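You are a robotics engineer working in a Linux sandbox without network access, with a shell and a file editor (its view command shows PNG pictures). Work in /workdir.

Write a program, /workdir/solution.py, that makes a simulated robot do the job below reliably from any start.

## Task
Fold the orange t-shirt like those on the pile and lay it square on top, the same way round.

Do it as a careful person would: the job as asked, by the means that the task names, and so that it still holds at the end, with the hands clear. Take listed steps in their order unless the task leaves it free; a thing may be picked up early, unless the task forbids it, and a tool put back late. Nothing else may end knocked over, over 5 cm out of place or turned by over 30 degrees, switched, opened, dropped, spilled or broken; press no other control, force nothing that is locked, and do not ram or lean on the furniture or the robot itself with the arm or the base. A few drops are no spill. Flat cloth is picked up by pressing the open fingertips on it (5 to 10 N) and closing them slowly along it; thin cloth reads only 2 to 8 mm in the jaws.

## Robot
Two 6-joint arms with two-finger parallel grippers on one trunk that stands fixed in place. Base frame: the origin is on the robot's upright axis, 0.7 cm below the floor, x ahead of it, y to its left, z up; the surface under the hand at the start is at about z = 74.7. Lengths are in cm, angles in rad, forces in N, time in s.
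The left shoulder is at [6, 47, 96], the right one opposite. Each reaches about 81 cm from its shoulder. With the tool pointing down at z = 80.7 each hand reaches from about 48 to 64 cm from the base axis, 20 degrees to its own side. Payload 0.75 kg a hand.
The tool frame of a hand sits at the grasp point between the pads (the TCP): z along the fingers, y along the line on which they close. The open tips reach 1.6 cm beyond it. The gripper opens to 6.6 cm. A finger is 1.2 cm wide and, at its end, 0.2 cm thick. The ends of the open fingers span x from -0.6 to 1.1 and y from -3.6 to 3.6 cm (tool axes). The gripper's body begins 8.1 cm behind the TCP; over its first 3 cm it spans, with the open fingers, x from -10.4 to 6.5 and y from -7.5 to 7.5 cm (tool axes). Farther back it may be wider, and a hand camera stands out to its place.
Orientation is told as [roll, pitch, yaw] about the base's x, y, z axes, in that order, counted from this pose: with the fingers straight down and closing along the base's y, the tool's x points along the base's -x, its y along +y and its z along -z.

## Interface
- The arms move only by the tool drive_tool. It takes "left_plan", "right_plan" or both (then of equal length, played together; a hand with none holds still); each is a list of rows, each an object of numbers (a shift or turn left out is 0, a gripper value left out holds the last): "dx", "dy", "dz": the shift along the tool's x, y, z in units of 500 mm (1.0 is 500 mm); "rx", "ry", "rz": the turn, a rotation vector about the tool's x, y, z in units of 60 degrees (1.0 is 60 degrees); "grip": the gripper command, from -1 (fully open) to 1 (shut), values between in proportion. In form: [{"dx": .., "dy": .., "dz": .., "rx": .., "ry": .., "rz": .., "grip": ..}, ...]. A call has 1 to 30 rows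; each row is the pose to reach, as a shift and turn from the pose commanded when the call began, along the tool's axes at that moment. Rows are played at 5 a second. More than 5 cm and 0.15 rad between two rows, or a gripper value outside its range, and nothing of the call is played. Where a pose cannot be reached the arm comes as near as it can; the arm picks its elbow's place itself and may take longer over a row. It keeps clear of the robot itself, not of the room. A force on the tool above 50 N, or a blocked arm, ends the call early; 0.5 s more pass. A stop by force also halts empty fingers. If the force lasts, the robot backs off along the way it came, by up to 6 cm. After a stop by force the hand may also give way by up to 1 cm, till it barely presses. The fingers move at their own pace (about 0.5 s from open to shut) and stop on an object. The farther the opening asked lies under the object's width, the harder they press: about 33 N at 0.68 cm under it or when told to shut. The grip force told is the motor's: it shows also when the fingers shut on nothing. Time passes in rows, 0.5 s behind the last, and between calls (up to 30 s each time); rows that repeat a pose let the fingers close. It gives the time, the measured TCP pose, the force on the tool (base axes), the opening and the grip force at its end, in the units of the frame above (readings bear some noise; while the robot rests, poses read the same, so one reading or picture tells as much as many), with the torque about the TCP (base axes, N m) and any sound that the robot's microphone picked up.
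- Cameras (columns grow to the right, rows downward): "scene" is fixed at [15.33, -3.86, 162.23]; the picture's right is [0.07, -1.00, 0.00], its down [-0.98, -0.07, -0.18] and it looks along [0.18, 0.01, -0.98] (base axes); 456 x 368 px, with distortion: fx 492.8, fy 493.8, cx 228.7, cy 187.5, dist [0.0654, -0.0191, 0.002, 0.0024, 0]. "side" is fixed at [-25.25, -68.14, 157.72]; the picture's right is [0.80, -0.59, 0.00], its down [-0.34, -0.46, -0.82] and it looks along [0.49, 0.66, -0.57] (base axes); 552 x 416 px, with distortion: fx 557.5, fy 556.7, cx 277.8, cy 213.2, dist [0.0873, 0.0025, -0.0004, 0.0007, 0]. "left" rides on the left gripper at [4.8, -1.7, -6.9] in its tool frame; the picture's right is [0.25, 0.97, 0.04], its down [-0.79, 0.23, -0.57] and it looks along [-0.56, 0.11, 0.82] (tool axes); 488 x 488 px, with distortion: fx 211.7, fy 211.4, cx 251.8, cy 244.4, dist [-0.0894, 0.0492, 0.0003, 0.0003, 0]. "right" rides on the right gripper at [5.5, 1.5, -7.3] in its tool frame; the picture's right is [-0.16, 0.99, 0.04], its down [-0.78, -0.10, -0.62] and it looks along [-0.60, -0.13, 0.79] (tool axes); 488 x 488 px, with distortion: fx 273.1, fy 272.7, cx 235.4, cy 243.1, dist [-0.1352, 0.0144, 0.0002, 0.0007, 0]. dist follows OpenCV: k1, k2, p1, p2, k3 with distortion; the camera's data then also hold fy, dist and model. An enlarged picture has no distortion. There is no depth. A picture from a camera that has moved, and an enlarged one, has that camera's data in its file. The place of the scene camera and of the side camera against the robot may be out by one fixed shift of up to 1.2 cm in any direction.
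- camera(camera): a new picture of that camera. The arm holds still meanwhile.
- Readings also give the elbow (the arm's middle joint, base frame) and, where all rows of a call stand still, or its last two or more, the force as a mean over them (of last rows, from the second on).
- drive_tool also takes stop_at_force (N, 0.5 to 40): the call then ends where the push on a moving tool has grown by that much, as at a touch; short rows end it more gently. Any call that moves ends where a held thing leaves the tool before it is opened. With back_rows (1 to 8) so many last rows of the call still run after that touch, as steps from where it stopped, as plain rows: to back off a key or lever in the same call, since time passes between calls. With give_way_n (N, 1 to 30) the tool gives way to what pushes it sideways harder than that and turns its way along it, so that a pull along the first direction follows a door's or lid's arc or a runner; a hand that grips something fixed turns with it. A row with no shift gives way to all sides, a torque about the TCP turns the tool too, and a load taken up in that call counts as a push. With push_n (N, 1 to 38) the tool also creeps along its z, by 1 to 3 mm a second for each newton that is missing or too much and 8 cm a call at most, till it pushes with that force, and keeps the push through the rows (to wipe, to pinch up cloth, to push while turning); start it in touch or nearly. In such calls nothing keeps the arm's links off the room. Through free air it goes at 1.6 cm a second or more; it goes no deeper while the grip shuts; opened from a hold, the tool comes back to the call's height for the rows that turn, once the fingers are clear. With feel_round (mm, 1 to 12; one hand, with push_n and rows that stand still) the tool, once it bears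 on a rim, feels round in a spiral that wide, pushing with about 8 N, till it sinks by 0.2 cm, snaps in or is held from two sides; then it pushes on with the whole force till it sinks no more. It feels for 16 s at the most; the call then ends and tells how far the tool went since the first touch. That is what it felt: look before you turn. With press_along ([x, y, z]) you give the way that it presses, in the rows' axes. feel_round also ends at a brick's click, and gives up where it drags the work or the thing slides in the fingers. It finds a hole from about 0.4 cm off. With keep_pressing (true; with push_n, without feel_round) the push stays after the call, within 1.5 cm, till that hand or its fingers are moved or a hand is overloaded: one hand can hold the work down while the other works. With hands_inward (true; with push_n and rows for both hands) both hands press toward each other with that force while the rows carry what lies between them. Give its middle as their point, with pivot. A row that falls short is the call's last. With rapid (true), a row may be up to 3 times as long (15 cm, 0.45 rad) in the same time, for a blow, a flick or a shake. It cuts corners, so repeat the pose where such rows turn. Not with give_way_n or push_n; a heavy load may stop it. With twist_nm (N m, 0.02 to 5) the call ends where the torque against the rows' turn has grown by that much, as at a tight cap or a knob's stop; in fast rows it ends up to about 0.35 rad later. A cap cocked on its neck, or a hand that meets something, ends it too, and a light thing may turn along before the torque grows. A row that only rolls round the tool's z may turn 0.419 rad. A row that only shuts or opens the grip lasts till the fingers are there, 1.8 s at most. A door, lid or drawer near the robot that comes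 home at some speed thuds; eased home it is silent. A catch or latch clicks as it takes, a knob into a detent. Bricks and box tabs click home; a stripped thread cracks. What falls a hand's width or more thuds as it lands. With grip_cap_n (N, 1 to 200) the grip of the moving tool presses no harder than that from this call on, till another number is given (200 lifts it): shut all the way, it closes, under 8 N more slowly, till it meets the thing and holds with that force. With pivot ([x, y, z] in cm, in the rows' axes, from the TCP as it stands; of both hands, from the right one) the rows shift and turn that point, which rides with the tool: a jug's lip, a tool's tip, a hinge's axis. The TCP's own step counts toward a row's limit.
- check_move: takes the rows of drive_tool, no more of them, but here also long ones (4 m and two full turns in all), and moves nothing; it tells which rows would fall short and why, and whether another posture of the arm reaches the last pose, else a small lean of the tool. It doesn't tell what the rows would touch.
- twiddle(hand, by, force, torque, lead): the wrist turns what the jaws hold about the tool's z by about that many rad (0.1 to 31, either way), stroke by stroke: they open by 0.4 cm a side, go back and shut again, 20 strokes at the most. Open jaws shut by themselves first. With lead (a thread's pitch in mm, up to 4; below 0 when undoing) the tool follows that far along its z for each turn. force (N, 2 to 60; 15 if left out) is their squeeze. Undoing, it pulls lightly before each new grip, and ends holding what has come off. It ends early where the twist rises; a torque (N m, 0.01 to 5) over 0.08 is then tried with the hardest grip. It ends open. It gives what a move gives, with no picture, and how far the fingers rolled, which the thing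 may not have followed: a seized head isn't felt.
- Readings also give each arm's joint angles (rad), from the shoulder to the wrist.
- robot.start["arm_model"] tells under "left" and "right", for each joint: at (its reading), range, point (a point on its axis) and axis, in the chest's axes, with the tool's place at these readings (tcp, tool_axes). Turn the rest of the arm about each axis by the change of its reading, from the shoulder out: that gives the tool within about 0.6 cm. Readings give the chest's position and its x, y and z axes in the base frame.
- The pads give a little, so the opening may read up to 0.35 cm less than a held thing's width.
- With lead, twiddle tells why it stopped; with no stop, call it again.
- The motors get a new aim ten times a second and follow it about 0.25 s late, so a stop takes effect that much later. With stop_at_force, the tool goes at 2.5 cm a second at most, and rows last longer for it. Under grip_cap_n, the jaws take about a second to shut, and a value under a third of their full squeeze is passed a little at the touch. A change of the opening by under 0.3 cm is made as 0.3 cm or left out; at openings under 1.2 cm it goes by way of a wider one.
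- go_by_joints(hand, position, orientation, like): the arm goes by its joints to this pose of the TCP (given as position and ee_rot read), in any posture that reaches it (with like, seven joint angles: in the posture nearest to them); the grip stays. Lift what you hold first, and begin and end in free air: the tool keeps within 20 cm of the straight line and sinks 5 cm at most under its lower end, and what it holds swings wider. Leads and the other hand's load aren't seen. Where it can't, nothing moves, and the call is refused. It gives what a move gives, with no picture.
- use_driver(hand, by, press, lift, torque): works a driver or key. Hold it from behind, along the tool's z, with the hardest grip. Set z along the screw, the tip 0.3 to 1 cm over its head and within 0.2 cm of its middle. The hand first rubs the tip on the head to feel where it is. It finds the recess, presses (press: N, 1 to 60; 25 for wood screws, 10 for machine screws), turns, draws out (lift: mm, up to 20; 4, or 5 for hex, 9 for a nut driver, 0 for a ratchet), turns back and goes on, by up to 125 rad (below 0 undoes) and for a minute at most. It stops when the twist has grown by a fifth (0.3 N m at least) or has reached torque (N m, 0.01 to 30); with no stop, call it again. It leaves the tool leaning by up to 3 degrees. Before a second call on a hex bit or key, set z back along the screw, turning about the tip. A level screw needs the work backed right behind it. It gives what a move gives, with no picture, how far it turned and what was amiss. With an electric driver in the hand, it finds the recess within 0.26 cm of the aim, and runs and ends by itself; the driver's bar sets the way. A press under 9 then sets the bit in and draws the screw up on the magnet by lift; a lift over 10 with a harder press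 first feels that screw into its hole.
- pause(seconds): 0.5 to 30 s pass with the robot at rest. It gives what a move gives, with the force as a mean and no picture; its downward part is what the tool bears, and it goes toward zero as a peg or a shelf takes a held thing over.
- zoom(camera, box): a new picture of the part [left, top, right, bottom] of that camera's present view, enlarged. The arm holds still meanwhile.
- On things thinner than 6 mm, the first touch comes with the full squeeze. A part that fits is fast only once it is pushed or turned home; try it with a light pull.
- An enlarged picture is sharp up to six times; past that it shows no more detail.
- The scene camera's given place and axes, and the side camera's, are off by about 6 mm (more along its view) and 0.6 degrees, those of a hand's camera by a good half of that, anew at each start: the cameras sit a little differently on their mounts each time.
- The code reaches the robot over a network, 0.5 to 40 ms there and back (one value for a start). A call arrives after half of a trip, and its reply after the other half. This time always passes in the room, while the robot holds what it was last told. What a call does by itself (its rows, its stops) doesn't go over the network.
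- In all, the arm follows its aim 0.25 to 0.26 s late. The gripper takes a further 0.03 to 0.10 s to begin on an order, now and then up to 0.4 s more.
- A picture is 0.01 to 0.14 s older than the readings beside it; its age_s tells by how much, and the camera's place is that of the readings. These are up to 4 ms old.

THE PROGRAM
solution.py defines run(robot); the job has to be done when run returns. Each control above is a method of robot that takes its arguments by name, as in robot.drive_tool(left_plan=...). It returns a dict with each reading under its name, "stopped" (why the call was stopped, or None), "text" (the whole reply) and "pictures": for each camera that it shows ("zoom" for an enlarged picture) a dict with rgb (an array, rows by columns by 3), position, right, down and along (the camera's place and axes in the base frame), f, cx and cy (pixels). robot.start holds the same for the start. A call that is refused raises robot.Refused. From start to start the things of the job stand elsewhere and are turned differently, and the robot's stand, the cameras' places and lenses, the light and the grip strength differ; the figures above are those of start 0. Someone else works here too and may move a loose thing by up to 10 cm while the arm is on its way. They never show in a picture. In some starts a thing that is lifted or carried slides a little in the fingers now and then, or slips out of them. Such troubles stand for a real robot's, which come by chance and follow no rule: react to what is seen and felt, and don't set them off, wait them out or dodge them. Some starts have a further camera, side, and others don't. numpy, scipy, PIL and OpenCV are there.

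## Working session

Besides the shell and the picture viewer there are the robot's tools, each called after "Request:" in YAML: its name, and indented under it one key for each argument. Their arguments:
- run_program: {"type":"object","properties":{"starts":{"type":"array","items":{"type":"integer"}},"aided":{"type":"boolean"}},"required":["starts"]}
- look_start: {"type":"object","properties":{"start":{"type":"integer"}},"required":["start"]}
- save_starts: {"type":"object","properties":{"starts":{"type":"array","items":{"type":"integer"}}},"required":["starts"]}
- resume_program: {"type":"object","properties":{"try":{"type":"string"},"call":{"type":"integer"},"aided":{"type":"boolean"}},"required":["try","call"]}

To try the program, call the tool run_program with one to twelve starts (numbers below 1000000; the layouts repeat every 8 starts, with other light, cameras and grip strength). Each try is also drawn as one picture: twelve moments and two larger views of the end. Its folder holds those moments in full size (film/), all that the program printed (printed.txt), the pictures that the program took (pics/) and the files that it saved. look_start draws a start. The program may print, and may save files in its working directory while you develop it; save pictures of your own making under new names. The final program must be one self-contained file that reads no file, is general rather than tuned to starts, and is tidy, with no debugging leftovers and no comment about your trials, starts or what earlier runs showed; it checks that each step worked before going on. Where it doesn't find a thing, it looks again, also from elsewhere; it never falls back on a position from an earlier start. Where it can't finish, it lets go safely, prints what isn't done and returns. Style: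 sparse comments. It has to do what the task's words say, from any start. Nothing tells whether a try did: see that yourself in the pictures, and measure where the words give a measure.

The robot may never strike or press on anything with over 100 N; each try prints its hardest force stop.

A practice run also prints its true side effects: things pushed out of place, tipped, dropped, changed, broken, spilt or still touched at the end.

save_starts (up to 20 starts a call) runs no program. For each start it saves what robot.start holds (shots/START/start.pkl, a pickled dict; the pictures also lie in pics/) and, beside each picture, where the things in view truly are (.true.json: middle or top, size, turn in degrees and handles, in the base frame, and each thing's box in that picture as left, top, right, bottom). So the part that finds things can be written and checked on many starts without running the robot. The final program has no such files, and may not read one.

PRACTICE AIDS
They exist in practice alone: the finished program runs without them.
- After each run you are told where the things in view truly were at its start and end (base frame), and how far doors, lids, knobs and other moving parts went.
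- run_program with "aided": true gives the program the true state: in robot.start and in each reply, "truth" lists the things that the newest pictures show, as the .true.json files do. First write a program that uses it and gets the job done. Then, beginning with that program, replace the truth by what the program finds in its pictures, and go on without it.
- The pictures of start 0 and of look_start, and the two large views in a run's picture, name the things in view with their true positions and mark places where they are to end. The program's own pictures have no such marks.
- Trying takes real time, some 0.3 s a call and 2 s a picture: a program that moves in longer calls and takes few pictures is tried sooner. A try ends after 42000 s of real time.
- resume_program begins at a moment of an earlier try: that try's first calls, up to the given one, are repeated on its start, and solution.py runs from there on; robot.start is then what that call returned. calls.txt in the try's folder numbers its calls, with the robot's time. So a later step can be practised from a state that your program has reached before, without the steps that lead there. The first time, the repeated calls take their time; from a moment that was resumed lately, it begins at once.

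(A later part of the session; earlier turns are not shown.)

```bash
cd /workdir/dev; wc -l *.py; cat build.sh; cat motion.py
```

```text
    17 after.py
     7 callno.py
     2 ed.py
    41 exp.py
    36 exp5.py
    34 exp6.py
    34 exp7.py
    26 exp8.py
     9 exp9.py
    92 fold.py
    25 ik.py
   226 job.py
     7 known.py
    18 m2.py
   102 main.py
    14 mkknown.py
    83 mock.py
    18 mont.py
   201 motion.py
    26 off.py
    19 pairs.py
    10 raw.py
    18 raw2.py
   186 scene.py
    15 shim.py
   102 shirt.py
    10 show.py
     6 snaps.py
   160 stack.py
    14 t_body.py
    25 t_exp.py
    37 t_full.py
    11 t_lag.py
    16 t_lay.py
    13 t_miss.py
    15 t_mock.py
    23 t_mock7.py
    13 t_neck.py
     8 t_pile.py
    18 t_pile2.py
    15 t_side.py
    20 t_sl.py
   146 unfold.py
    24 util.py
     1 var.py
   217 vision.py
  2160 total
#!/bin/bash
cd /workdir/dev
for f in "$@"; do cat $f.py; echo; echo; done > ../solution.py
python3 -m py_compile ../solution.py && wc -l ../solution.py; rm -rf ../__pycache__
import time, pickle  #D
from itertools import permutations

import cv2
import numpy as np
from scipy import ndimage
from scipy.optimize import least_squares
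from scipy.spatial.transform import Rotation as Rot

DOWN = np.diag([-1., 1., -1.])
UP = np.array([0., 0., 1.])
OPEN, SHUT = -1., 1.
HAND_LENGTH, ARM_REACH, TIP, JAWS = 20., 59.3, 1.6, 6.6
BODY = np.array([[x, y, z] for x in (-10.4, 6.5) for y in (-7.5, 7.5) for z in (-8.1, -11.1)])
FLANKS = np.array([[6.5, 0, -8.1], [-10.4, 0, -8.1], [0, 7.5, -8.1], [0, -7.5, -8.1]])
ROBOT_FRONT = 18.4
LOG = open('log.txt', 'w'); TRACK = []; T0 = time.time()  #D
def log(*a): print(*a, file=LOG, flush=True)  #D
np.set_printoptions(precision=2, suppress=True, linewidth=200)  #D


def unit(v):
    v = np.asarray(v, float)
    return v / max(np.linalg.norm(v), 1e-9)


def distance(a, b):
    return np.linalg.norm(np.subtract(a, b), axis=-1)


def heading(v):
    return np.arctan2(v[1], v[0])


def wrap(a, period=2 * np.pi):
    return (a + period / 2) % period - period / 2


def turn(vector):
    return Rot.from_rotvec(vector).as_matrix()


def at(xy, z):
    return np.array([xy[0], xy[1], z], float)


def upright(yaw, tilt=0):
    """The fingers down, closing across the heading yaw, and tilted towards that heading."""
    return turn(yaw * UP) @ turn([0, -tilt, 0]) @ DOWN


def opening(gap):
    return 1 - 2 * gap / JAWS


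def between(a, b, step, angle):
    """Evenly spaced rows that lead from row a to row b."""
    spins = {h: Rot.from_matrix(b[h][1] @ a[h][1].T).as_rotvec() for h in a}
    count = int(np.ceil(max(max(1, distance(a[h][0], b[h][0]) / step, np.linalg.norm(spins[h]) / angle) for h in a)))
    return [{h: (a[h][0] + t * (b[h][0] - a[h][0]), turn(t * spins[h]) @ a[h][1], a[h][2] + t * (b[h][2] - a[h][2])) for h in a}
            for t in np.arange(1, count + 1) / count]


class Hand:
    def __init__(self, name, start):
        self.name = name
        self.side = 1 if name == 'left' else -1
        self.shoulder = np.array(start['chest position']) + start['arm_model'][name]['point'][1]
        self.grip = OPEN
        self.read(start)
        self.pos, self.rot = self.seen_pos, self.seen_rot
        self.adrift = True

    def read(self, reply):
        self.seen_pos = np.array(reply[self.name + '_position'], float)
        self.seen_rot = Rot.from_euler('xyz', reply[self.name + '_ee_rot']).as_matrix() @ DOWN
        self.gap = reply[self.name + '_finger_gap']
        self.force = np.array(reply[self.name + '_contact_force'], float)

    @property
    def yaw(self):
        return heading(self.rot[:, 1]) - np.pi / 2

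    @property
    def lag(self):
        return self.pos - self.seen_pos

    @property
    def fingertips(self):
        return self.seen_pos + TIP * self.seen_rot[:, 2]

    def order(self, pos, rot, grip):
        shift = self.rot.T @ (pos - self.pos) / 50
        spin = Rot.from_matrix(self.rot.T @ rot).as_rotvec() / (np.pi / 3)
        return dict(zip(('dx', 'dy', 'dz', 'rx', 'ry', 'rz', 'grip'), map(float, [*shift, *spin, np.clip(grip, OPEN, SHUT)])))

    def outward(self, pos):
        return heading(np.asarray(pos)[:2] - self.shoulder[:2])

    def stretch(self, pos, rot):
        """Distance of the wrist from the shoulder; more where the shoulder or the wrist would bend too far."""
        wrist = pos - HAND_LENGTH * rot[..., 2] - self.shoulder
        length, flat = np.linalg.norm(wrist, axis=-1), np.linalg.norm(wrist[..., :2], axis=-1)
        rise, elbow = np.arcsin(wrist[..., 2] / length), np.arccos(np.minimum(length / 60, 1))
        lean = np.sum(wrist[..., :2] * rot[..., :2, 2], axis=-1) / flat
        bend = np.arccos(np.clip(lean * np.cos(rise - elbow) + rot[..., 2, 2] * np.sin(rise - elbow), -1, 1))
        return np.maximum(length, ARM_REACH + 10 * np.maximum(.13 - rise - elbow, bend - 2.12))

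    def reaching(self, pos, rot, slack=0, beyond=0):
        """rot, leaned away from the shoulder as far as is needed to reach pos."""
        if self.stretch(pos - beyond * rot[:, 2], rot) <= ARM_REACH + slack:
            return rot
        a = self.outward(pos)
        options = Rot.from_rotvec(np.outer(np.arange(0, 2, .02), [np.sin(a), -np.cos(a), 0])).as_matrix() @ rot
        return options[np.argmin(np.maximum(self.stretch(pos - beyond * options[..., 2], options), ARM_REACH))]

    def touching(self, spot, rot):
        """The pose that brings the fingertips to spot."""
        rot = self.reaching(spot, rot, beyond=TIP)
        return spot - TIP * rot[:, 2], rot

    def first_to_reach(self, spots, rots):
        """The first orientation in which the fingertips get to these spots, with the hand clear of the robot's front."""
        def fits(pos, rot):
            return self.stretch(pos, rot) <= ARM_REACH - .5 and pos[0] + (FLANKS @ rot[0]).min() > ROBOT_FRONT
        return next((rot for rot in rots if all(fits(spot - TIP * rot[:, 2], rot) for spot in spots)), None)

    def pinching(self, spots, closing):
        """Orientation that sets both fingertips on the table there, closing along that heading as nearly as reach allows."""
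        out = self.outward(spots[0])
        off = wrap(closing + np.pi / 2 - out, np.pi)
        return self.first_to_reach(spots, (upright(out + share * off, way * tilt) for share in (1, .8, .6, .4, .2, 0, -.4, -.8)
                                           for tilt in np.arange(0, .4 if share > .5 else .66, .03) for way in (1, -1)))


class Rig:
    def __init__(self, robot):
        self.robot = robot
        self.hands = self.left, self.right = Hand('left', robot.start), Hand('right', robot.start)
        self.last = robot.start
        self.floor = -np.inf

    def note(self, reply):
        self.last = reply
        for hand in self.hands:
            hand.read(reply)

    def kept_clear(self, pos, rot, grip):
        """The row, moved off the table and off the robot's front."""
        half = JAWS * (1 - grip) / 4 + .3
        tips = np.array([[0, half, TIP], [0, -half, TIP]])
        lowest = pos[2] + min((tips @ rot[2]).min(), (BODY @ rot[2]).min() - 1.5)
        return pos + np.maximum(0, [ROBOT_FRONT - pos[0] - (FLANKS @ rot[0]).min(), 0, self.floor - lowest]), rot, grip

    def play(self, rows, **options):
        """Drive through rows that give (pos, rot, grip) for each hand; False if the robot stopped on the way."""
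        for first in range(0, len(rows), 30):
            part = rows[first:first + 30]
            plans = {hand.name + '_plan': [hand.order(*row[hand]) for row in part] for hand in part[0]}
            t = time.time()  #D
            self.note(self.robot.drive_tool(**plans, **options))
            stopped = self.last['stopped'] or 'out of reach' in self.last['text']
            for hand, end in part[-1].items():
                hand.pos, hand.rot, hand.grip = end
                if stopped:
                    hand.pos, hand.rot, hand.adrift = hand.seen_pos, hand.seen_rot, True
                log('  %s t%.1f (%.0fs) cmd %s err %s F %s gap %.2f %s' % (hand.name[0], self.last['clock'], time.time() - t, hand.pos.round(1), -hand.lag.round(1), hand.force, hand.gap, options or ''))  #D
            TRACK.extend((h.name, [r[h] for r in part], self.last.get(h.name + '_joint angles'), h.seen_pos, h.seen_rot, h.force, dict(options), stopped) for h in part[0])  #D
            extra = [l for l in self.last['text'].split('\n') if l and not l.startswith(('left_', 'right_', 'clock', 'chest', 'left joints', 'right joints')) and 'stops so far' not in l]  #D
            if extra or self.last['stopped']: log('  !', self.last['stopped'], extra)  #D
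            if stopped:
                return False
        return True

    def move(self, routes, step=4.4, rest=0, **options):
        """routes: for each hand a list of (pos, rot[, grip]), None for as before; legs of both hands run in step."""
        rows = [{hand: (hand.pos, hand.rot, hand.grip) for hand in routes}]
        pace = 2.2 if options.get('rapid') else 1
        for leg in zip(*routes.values()):
            goals = {}
            for hand, goal in zip(routes, leg):
                pos, rot, grip = (old if new is None else np.asarray(new, float) for old, new in zip(rows[-1][hand], (*goal, None)))
                goals[hand] = pos, hand.reaching(pos, rot), grip
            for row in between(rows[-1], goals, step, .135 * pace):
                row = {h: self.kept_clear(pos, h.reaching(pos, rot, .3), grip) for h, (pos, rot, grip) in row.items()}
                rows += between(rows[-1], row, 4.9 * pace, .148 * pace)
        return self.play(rows[1:] + rows[-1:] * rest, **options)

    def steer(self, goals, rounds=2, **options):
        """Bring hands to (pos, rot), making up for the give of the joints."""
        for _ in range(rounds):
            self.move({h: [(pos + h.lag, rot)] for h, (pos, rot) in goals.items()}, **options)
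            if all(distance(h.seen_pos, pos) < .4 for h, (pos, _) in goals.items()):
                break

    def settle(self, hand):
        """Make the commanded pose known again after a stop or a push."""
        if hand.adrift:
            angles = Rot.from_matrix(hand.rot @ DOWN.T).as_euler('xyz')
            self.note(self.robot.go_by_joints(hand=hand.name, position=hand.pos.tolist(), orientation=angles.tolist()))
            hand.adrift = False
```

```bash
cd /workdir/dev; cat vision.py scene.py
```

```text
SCALE = 5
X_MAX, X_MIN, Y_MAX, Y_MIN = 88, 12, 64, -72
GRID = np.stack(np.meshgrid(X_MAX - np.arange((X_MAX - X_MIN) * SCALE) / SCALE,
                            Y_MAX - np.arange((Y_MAX - Y_MIN) * SCALE) / SCALE, indexing='ij'), -1).astype('f4')


def to_world(pixels):
    return np.array([X_MAX, Y_MAX]) - np.asarray(pixels, float)[..., ::-1] / SCALE


def to_pixels(xy):
    return ((np.array([X_MAX, Y_MAX]) - np.asarray(xy, float)) * SCALE)[..., ::-1]


def sample(image, xy):
    p = to_pixels(xy)
    return ndimage.map_coordinates(image, [np.atleast_1d(p[..., 1]), np.atleast_1d(p[..., 0])], order=1, mode='nearest')


def disc(radius):
    size = 2 * int(round(radius * SCALE)) + 1
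    return cv2.getStructuringElement(cv2.MORPH_ELLIPSE, (size, size))


def morph(mask, operation, radius):
    return cv2.morphologyEx(mask.astype('u1'), operation, disc(radius)) > 0


def blur(image, cm):
    return cv2.GaussianBlur(image.astype('f4'), (0, 0), cm * SCALE)


def polygon(points):
    image = np.zeros(GRID.shape[:2], 'u1')
    cv2.fillPoly(image, [np.round(to_pixels(points) * 16).astype('i4')], 1, shift=4)
    return image > 0


def blobs(mask, least):
    labels, count = ndimage.label(mask)
    sizes = np.bincount(labels.ravel(), minlength=count + 1)
    return [labels == i for i in np.argsort(-sizes) if i and sizes[i] >= least * SCALE ** 2]


def area(mask):
    return mask.sum() / SCALE ** 2


def outline(mask):
    contour = max(cv2.findContours(mask.astype('u1'), cv2.RETR_EXTERNAL, cv2.CHAIN_APPROX_NONE)[0], key=len)
    return to_world(contour[:, 0])


class View:
    """Enlarged pictures from one camera place, with the correction of that place."""

    def __init__(self, tiles, tool=None):
        self.tiles, self.tool = tiles, tool
        self.origin = np.array(tiles[0]['position'], float)
        self.pivot = self.origin if tool is None else tool[0]
        self.spread = np.repeat([.012, .9] if tool is None else [.07, .4], 3)
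        self.error = np.zeros(6)

    def place(self, error=None):
        error = self.error if error is None else error
        spin = turn(error[:3])
        return self.pivot + spin @ (self.origin - self.pivot) + error[3:], spin

    def ground(self, rays, z, error=None):
        centre, spin = self.place(error)
        rays = rays @ spin.T
        return centre[:2] + rays[:, :2] * (z - centre[2]) / rays[:, 2:]

    def rays(self, xy, z, error=None):
        centre, spin = self.place(error)
        return (np.column_stack([xy, np.full(len(xy), z)]) - centre) @ spin

    def flat(self, z):
        """The picture laid onto the level z, and where it shows that level."""
        rays = self.rays(GRID.reshape(-1, 2), z).astype('f4')
        free = np.ones(len(rays), bool)
        if self.tool is not None:
            pos, rot = self.tool
            fingers = np.cross(rot[:, 1], pos + rot @ [1.5, 0, TIP + .2] - self.origin)
            free = rays @ fingers * (rot[:, 0] @ fingers) > 0
        total, weight = np.zeros((*GRID.shape[:2], 3), 'f4'), np.zeros(GRID.shape[:2], 'f4')
        for tile in self.tiles:
            depth = np.maximum(rays @ np.float32(tile['along']), 1e-3)
            u = (rays @ np.float32(tile['right']) / depth * tile['f'] + tile['cx']).reshape(weight.shape).astype('f4')
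            v = (rays @ np.float32(tile['down']) / depth * tile['f'] + tile['cy']).reshape(weight.shape).astype('f4')
            rows, columns = tile['rgb'].shape[:2]
            inside = np.clip(np.minimum(np.minimum(u, columns - 1 - u), np.minimum(v, rows - 1 - v)) - 1, 0, 30)
            rgb = cv2.remap(cv2.GaussianBlur(tile['rgb'], (0, 0), .6), u, v, cv2.INTER_LINEAR).astype('f4')
            inside *= free.reshape(weight.shape) & (rgb.max(2) > 2)
            shared = (inside > 0) & (weight > 0)
            if shared.sum() > 200:
                rgb *= total[shared].sum(0) / (rgb[shared] * weight[shared, None]).sum(0)
            total += rgb * inside[..., None]
            weight += inside
        return total / np.maximum(weight, 1e-6)[..., None], weight > 0

    def find_grain(self, z):
        rgb, seen = self.flat(z)
        seen = seen & (rgb.max(2) > 40)
        red = chroma(rgb)[..., 0]
        bare = morph(seen & (abs(red - np.median(red[seen])) < .17), cv2.MORPH_ERODE, .8)

        def mean(image, cm):
            return blur(image * bare, cm) / (blur(bare, cm) + 1e-4)
        grey = np.log(rgb.mean(2) + 4)
        grain = (mean(grey, .16) - mean(grey, .8)) * bare
        self.grain, self.bare, self.rgb = grain / np.sqrt(mean(grain ** 2, 2.4) + 1e-5), bare, rgb

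    def classify(self, z, table):
        """Which parts of the level z show cloth, the print's green, or bare table."""
        self.rgb, seen = self.flat(z)
        self.seen = seen = morph(seen, cv2.MORPH_ERODE, .4)
        tint, light = chroma(self.rgb), self.rgb.max(2)
        sample = seen & table & (light > 40)
        if area(sample) < 50:
            self.cloth = self.green = self.print = self.clear = sample & False
            return
        wood = sample & (tint[..., 0] < np.percentile(tint[sample, 0], 25) + .12)
        self.green = sample & (tint[..., 0] < min(np.median(tint[wood, 0]) - .15, .02)) & (tint[..., 1] > .35)
        tint -= np.median(tint[wood], 0)
        red = sample & (tint[..., 0] > .25)
        orange = np.median(tint[red], 0) if area(red) > 30 else np.array([.4, .4])
        weights = orange * [1, .25]
        share = tint @ (weights / (weights @ orange))
        cloth = morph(seen & (share > .55) & (tint[..., 0] > .12), cv2.MORPH_OPEN, .2)
        self.green = morph(morph(self.green, cv2.MORPH_CLOSE, .6), cv2.MORPH_OPEN, .4) & morph(cloth, cv2.MORPH_DILATE, 5)
        self.cloth = ndimage.binary_fill_holes(morph(cloth | self.green, cv2.MORPH_CLOSE, .3))
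        self.print = morph(self.cloth & ~cloth, cv2.MORPH_OPEN, 1)
        self.clear = seen & ~self.cloth & (abs(share) < .55) & (light > .35 * np.median(light[wood]))

    def features(self):
        image = np.clip(128 + 45 * self.grain, 0, 255).astype('u1')
        points, looks = cv2.SIFT_create(contrastThreshold=.02, edgeThreshold=30).detectAndCompute(image, self.bare.astype('u1'))
        return to_world(np.reshape([p.pt for p in points], (-1, 2)) - .25), looks


def match_features(a, b):
    """Rough pairs of table points, found however far the views are off."""
    (spots_a, looks_a), (spots_b, looks_b) = a, b
    if min(len(spots_a), len(spots_b)) < 10:
        return np.zeros((0, 2, 2))
    pairs = np.reshape([(spots_a[m.queryIdx], spots_b[m.trainIdx]) for m, n in cv2.BFMatcher().knnMatch(looks_a, looks_b, k=2)
                        if m.distance < .85 * n.distance], (-1, 2, 2))
    pairs = pairs[np.linalg.norm(pairs[:, 0] - pairs[:, 1], axis=1) < 16]
    if len(pairs) < 12:
        return pairs[:0]
    good = cv2.findHomography(pairs[:, 0], pairs[:, 1], cv2.RANSAC, .45)[1]
    return pairs[good[:, 0] > 0] if good is not None and good.sum() >= 12 else pairs[:0]


def match_patches(a, b, reach):
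    """Exact pairs of table points in two views that agree to within reach."""
    h, w, r = 12, 20, int(reach * SCALE)
    shared = cv2.blur((a.bare & b.bare).astype('f4'), (2 * w + 1, 2 * h + 1))
    pairs = []
    for row in range(h + r, shared.shape[0] - h - r, 16):
        for column in range(w + r, shared.shape[1] - w - r, 24):
            if shared[row, column] < .9:
                continue
            score = cv2.matchTemplate(b.grain[row - h - r:row + h + r + 1, column - w - r:column + w + r + 1],
                                      a.grain[row - h:row + h + 1, column - w:column + w + 1], cv2.TM_CCOEFF_NORMED)
            _, best, _, (u, v) = cv2.minMaxLoc(score)
            if best < .65 or not (0 < u < 2 * r and 0 < v < 2 * r):
                continue
            n = score[v - 1:v + 2, u - 1:u + 2]
            mixed = (n[2, 2] + n[0, 0] - n[0, 2] - n[2, 0]) / 4
            bend = np.array([[n[1, 0] + n[1, 2] - 2 * best, mixed], [mixed, n[0, 1] + n[2, 1] - 2 * best]])
            if np.linalg.det(bend) > 1e-5:
                fine = np.linalg.solve(bend, [(n[1, 0] - n[1, 2]) / 2, (n[0, 1] - n[2, 1]) / 2])
                pairs.append(to_world([[column, row], np.array([column + u - r, row + v - r]) + fine]))
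    return np.reshape(pairs, (-1, 2, 2))


def adjust(free, links, z, z_spread, noise):
    """Correct the free views' places and the table's height so that paired points coincide."""
    links = [(a, b, a.rays(pairs[:, 0], z), b.rays(pairs[:, 1], z)) for a, b, pairs in links if len(pairs) >= 3]
    if not links:
        return z

    def residuals(x):
        errors = {v: x[6 * i:6 * i + 6] for i, v in enumerate(free)}
        gaps = []
        for a, b, rays_a, rays_b in links:
            rays = b.rays(a.ground(rays_a, x[-1], errors.get(a)), x[-1], errors.get(b))
            gaps.append((rays * rays_b[:, 2:] / rays[:, 2:] - rays_b)[:, :2])
        gaps = np.concatenate(gaps) / [noise, 3 * noise]
        gaps /= np.sqrt(1 + soft * np.sum(gaps ** 2, axis=1, keepdims=True) ** power)
        return np.concatenate([gaps.ravel(), *[errors[v] / v.spread for v in free], [(x[-1] - z) / z_spread]])
    x = np.concatenate([*[v.error for v in free], [z]])
    for soft, power in ((1, .5), (.25, .9)):
        x = least_squares(residuals, x, x_scale='jac', max_nfev=20, ftol=1e-4).x
    for i, v in enumerate(free):
        v.error = x[6 * i:6 * i + 6]
    return x[-1]


def register(free, known, z, z_spread, rough=True):
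    """Bring views into line with each other and with known ones; gives the table's height and the matched points."""
    couples = [(a, b) for i, a in enumerate(free) for b in known + free[:i]]
    for view in free:
        view.find_grain(z)
    if rough:
        found = {view: view.features() for view in known + free}
        adjust(free, [(a, b, match_features(found[a], found[b])) for a, b in couples], z, z_spread, .2)
    for reach, noise in ((2.5, .1), (1.2, .05)):
        for view in free:
            view.find_grain(z)
        links = [(a, b, match_patches(a, b, reach)) for a, b in couples]
        z = adjust(free, links, z, z_spread, noise)
    for view in free:
        view.find_grain(z)
    return z, links
PRINT_OFFSET = 3.6


def chroma(rgb):
    logs = np.log(blur(rgb, .15) + 4)
    return logs[..., :2] - logs[..., 1:]


def frame(angle):
    return np.array([[np.cos(angle), np.sin(angle)], [-np.sin(angle), np.cos(angle)]])


def middle(mask):
    return GRID[mask].mean(0).astype(float)


def hull(points):
    return cv2.convexHull(np.float32(points))[:, 0].astype(float)


def depth_inside(corners, points):
    """How far points lie inside a convex polygon (negative: outside)."""
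    edges = np.roll(corners, -1, 0) - corners
    normals = edges[:, ::-1] * [-1, 1] / np.linalg.norm(edges, axis=1, keepdims=True)
    normals *= np.sign(np.sum(normals * (corners.mean(0) - corners), axis=1, keepdims=True))
    return (np.asarray(points) @ normals.T - np.sum(normals * corners, axis=1)).min(-1)


def find_table(views, spots):
    """Corners of the table: its grain is alike in all views only as far as its top goes."""
    agree, weight = np.zeros((2, *GRID.shape[:2]), 'f4')
    for i, a in enumerate(views):
        for b in views[:i]:
            agree += a.grain * b.grain
            weight += (a.grain ** 2 + b.grain ** 2) / 2 * (a.bare & b.bare)
    inner = polygon(hull(spots))
    slopes = np.concatenate([np.stack(np.gradient(v.grain), -1)[inner & v.bare] for v in views])
    axes = frame(wrap(heading(np.linalg.eigh(slopes.T @ slopes)[1][:, 1]), np.pi / 2))
    local, held = GRID @ axes.T, spots @ axes.T
    low, high = np.percentile(held, [8, 92], axis=0)
    steps = sum(np.linalg.norm(np.gradient(blur(np.log(v.rgb + 4), .3), axis=(0, 1)), axis=(0, 3)) * morph(v.rgb.max(2) > 0, cv2.MORPH_ERODE, 1.2)
                for v in views)
    limits = np.zeros((2, 2))
    for k in (0, 1):
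        band = (local[..., 1 - k] > low[1 - k]) & (local[..., 1 - k] < high[1 - k])
        for j, (sign, begin) in enumerate(((-1, low[k]), (1, high[k]))):
            bins = np.floor(2 * sign * (local[..., k] - begin)).astype(int) + 8
            use = band & (bins >= 0)
            a, w, step = (np.convolve(np.bincount(bins[use], v[use], 400), np.ones(3), 'same') for v in (agree, weight, steps))
            end = 8 + np.argmax(((a < .3 * w) | (w < 20))[8:])
            limits[j, k] = begin + sign * (end - 15.5 + np.argmax(step[end - 8:end + 8])) / 2
    return np.array([[limits[i, 0], limits[j, 1]] for i, j in ((0, 0), (1, 0), (1, 1), (0, 1))]) @ axes


class Block:
    """A stack of folded cloth as an upright box; angle is the heading of its collar end."""

    def __init__(self, centre, angle, length, width, height, guessed=False):
        self.centre, self.angle = np.array(centre, float), angle
        self.length, self.width, self.height = length, width, height
        self.axes, self.guessed = frame(angle), guessed

    def moved(self, pose, guessed=True):
        return Block(pose.origin, pose.angle, self.length, self.width, self.height, guessed)

    def corners(self, margin=0):
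        half = np.array([self.length, self.width]) / 2 + margin
        return self.centre + np.array([[1, 1], [-1, 1], [-1, -1], [1, -1]]) * half @ self.axes

    def shadow(self, view, z, margin=0):
        """The part of the table that the block hides from a view."""
        eye, corners = view.place()[0], self.corners(margin)
        return hull([*corners, *(eye[:2] + (corners - eye[:2]) * (eye[2] - z) / (eye[2] - z - self.height - margin))])


def rim(view, mask):
    """Points where mask borders on bare table in a view."""
    edge = morph(mask, cv2.MORPH_DILATE, .2) & ~mask
    return GRID[edge & view.clear][::2].astype(float)


def fit_block(views, z, guess, spread, reach=3.5):
    """The block whose outline suits all views best, and the share of the outline that lies on it."""
    start = np.array([*guess.centre, guess.angle, guess.length, guess.width, guess.height])
    x = start
    for reach, noise in ((reach, 1.), (2., .3)):
        rims = []
        for view in views:
            points = rim(view, view.cloth)
            points = points[depth_inside(Block(x[:2], *x[2:]).shadow(view, z), points) > -reach]
            rims.append(points[depth_inside(hull([*points, x[:2]]), points) < 3 * noise] if len(points) > 10 else points)

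        def gaps(x):
            block = Block(x[:2], *x[2:])
            return np.concatenate([depth_inside(block.shadow(v, z), points) + .1 for v, points in zip(views, rims)])

        def residuals(x):
            g = gaps(x) / noise
            return np.concatenate([.3 * g / (1 + g ** 2) ** .4, (x - start) / spread])
        x = least_squares(residuals, x, diff_step=1e-3, x_scale=[1, 1, .1, 1, 1, 1], max_nfev=25).x
    g = gaps(x)
    return Block(x[:2], *x[2:]), np.sum(abs(g) < .7) / (len(g) + 20)


def limes(view, z, height):
    """Middles and radii of the whole, round green prints that a view shows, taken to lie at height."""
    eye, found = view.place()[0], []
    shrink = (eye[2] - z - height) / (eye[2] - z)
    for blob in blobs(view.print, 35):
        centre, radius = cv2.minEnclosingCircle(np.float32(outline(blob)))
        if area(blob) > .72 * np.pi * radius ** 2 and view.cloth[morph(blob, cv2.MORPH_DILATE, .4)].all():
            found.append((eye[:2] + (middle(blob) - eye[:2]) * shrink, np.sqrt(area(blob) / np.pi) * shrink))
    return found


def find_block(views, z, like, near=None):
    """A folded shirt of about the size `like`, found by its print; None if no view shows one."""
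    inside = np.any([v.cloth for v in views], 0) & ~np.any([v.clear for v in views], 0)
    spots, best = [], (None, .4)
    for lime, radius in (found for view in views for found in limes(view, z, like.height)):
        if any(distance(lime, s) < 3 for s in spots) or (near is not None and distance(lime, near) > 18):
            continue
        spots.append(lime)

        def placed(angle):
            return Block(lime + PRINT_OFFSET * frame(angle)[0], angle, like.length, like.width, like.height)

        def cover(block):
            return 2 * inside[polygon(block.corners())].mean() - inside[polygon(block.corners(2))].mean()
        block = fit_block(views, z, max(map(placed, np.arange(0, 2 * np.pi, .1)), key=cover), [5, 5, .5, 2, 2, 1])[0]
        angle = block.angle + np.pi / 2 * np.round(wrap(heading(block.centre - lime) - block.angle) / (np.pi / 2))
        guess = Block(block.centre, wrap(angle), like.length, like.width, like.height)
        block, quality = fit_block(views, z, guess, [5, 5, .5, 1, 1, .5])
        if quality > best[1]:
            best = block, quality
    return best[0]


def follow_block(views, z, pile):
    """Where the pile stands with the shirt on it, given about where it should."""
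    inside = np.any([v.cloth for v in views], 0) & ~np.any([v.clear for v in views], 0) & polygon(pile.corners(10))
    guesses = [Block(centre, pile.angle + spin, pile.length, pile.width, pile.height + 2.5)
               for centre in (pile.centre, middle(inside | polygon(pile.corners(-9)))) for spin in (0, -.4, .4)]
    block, quality = max((fit_block(views, z, guess, [5, 5, .5, .5, .5, .7]) for guess in guesses), key=lambda fit: fit[1])
    log('follow', quality, block.length, block.width, block.height)  #D
    return pile.moved(Pose(*block.centre, block.angle), False) if quality > .3 else None


class Sight:
    """What one round of views shows of the shirt."""

    def __init__(self, views, z, table, pile=None):
        self.views = views
        free = [v.seen & ~polygon(pile.shadow(v, z, .8)) if pile else v.seen for v in views]
        cloth = np.any([v.cloth & f for v, f in zip(views, free)], 0) & ~np.any([v.clear for v in views], 0)
        cloth &= morph(table, cv2.MORPH_DILATE, 6)
        parts = [b for b in blobs(morph(morph(cloth, cv2.MORPH_OPEN, .3), cv2.MORPH_CLOSE, 1), 15) if area(b & table) > 15]
        self.mask = ndimage.binary_fill_holes(parts[0]) if parts else cloth & False
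        self.face_up = max(area((v.green | v.print) & f & self.mask) for v, f in zip(views, free)) > 15
        self.area = area(self.mask)
        self.depth = blur(ndimage.distance_transform_edt(self.mask) - ndimage.distance_transform_edt(~self.mask), .3) / SCALE

    def inward(self, xy, radius):
        """Direction into the cloth at a point of its outline."""
        return unit(middle((distance(GRID, xy) < radius) & self.mask) - xy)

    def tips(self):
        """Corners of the outline, the sharpest first."""
        points = outline(self.mask)
        filled = sample(cv2.filter2D(self.mask.astype('f4'), -1, disc(3) / disc(3).sum()), points)
        rank = np.argsort(np.argsort(filled))
        peaks = np.flatnonzero(rank == ndimage.minimum_filter1d(rank, 6 * SCALE, mode='wrap'))
        return points[peaks[np.argsort(rank[peaks])][:13]]

    def edge(self, start, way):
        """The last point of the cloth on a ray that starts inside it."""
        points = start + np.outer(np.arange(0, 40, .1), way)
        return points[np.argmax(sample(self.depth, points) < 0)]

    def sides_at(self, pose, places):
        """For each place along the shirt, how far the cloth goes across: to the near side and to the far side."""
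        return np.array([[pose.local(self.edge(pose.world([a, 0]), s * pose.axes[1]))[1] for s in (1, -1)] for a in places])

    def ends_at(self, pose, places, start):
        """For each place across the shirt, how far the cloth goes along: to the collar's end and to the other."""
        return np.array([[pose.local(self.edge(pose.world([start, c]), s * pose.axes[0]))[0] for s in (1, -1)] for c in places])
```

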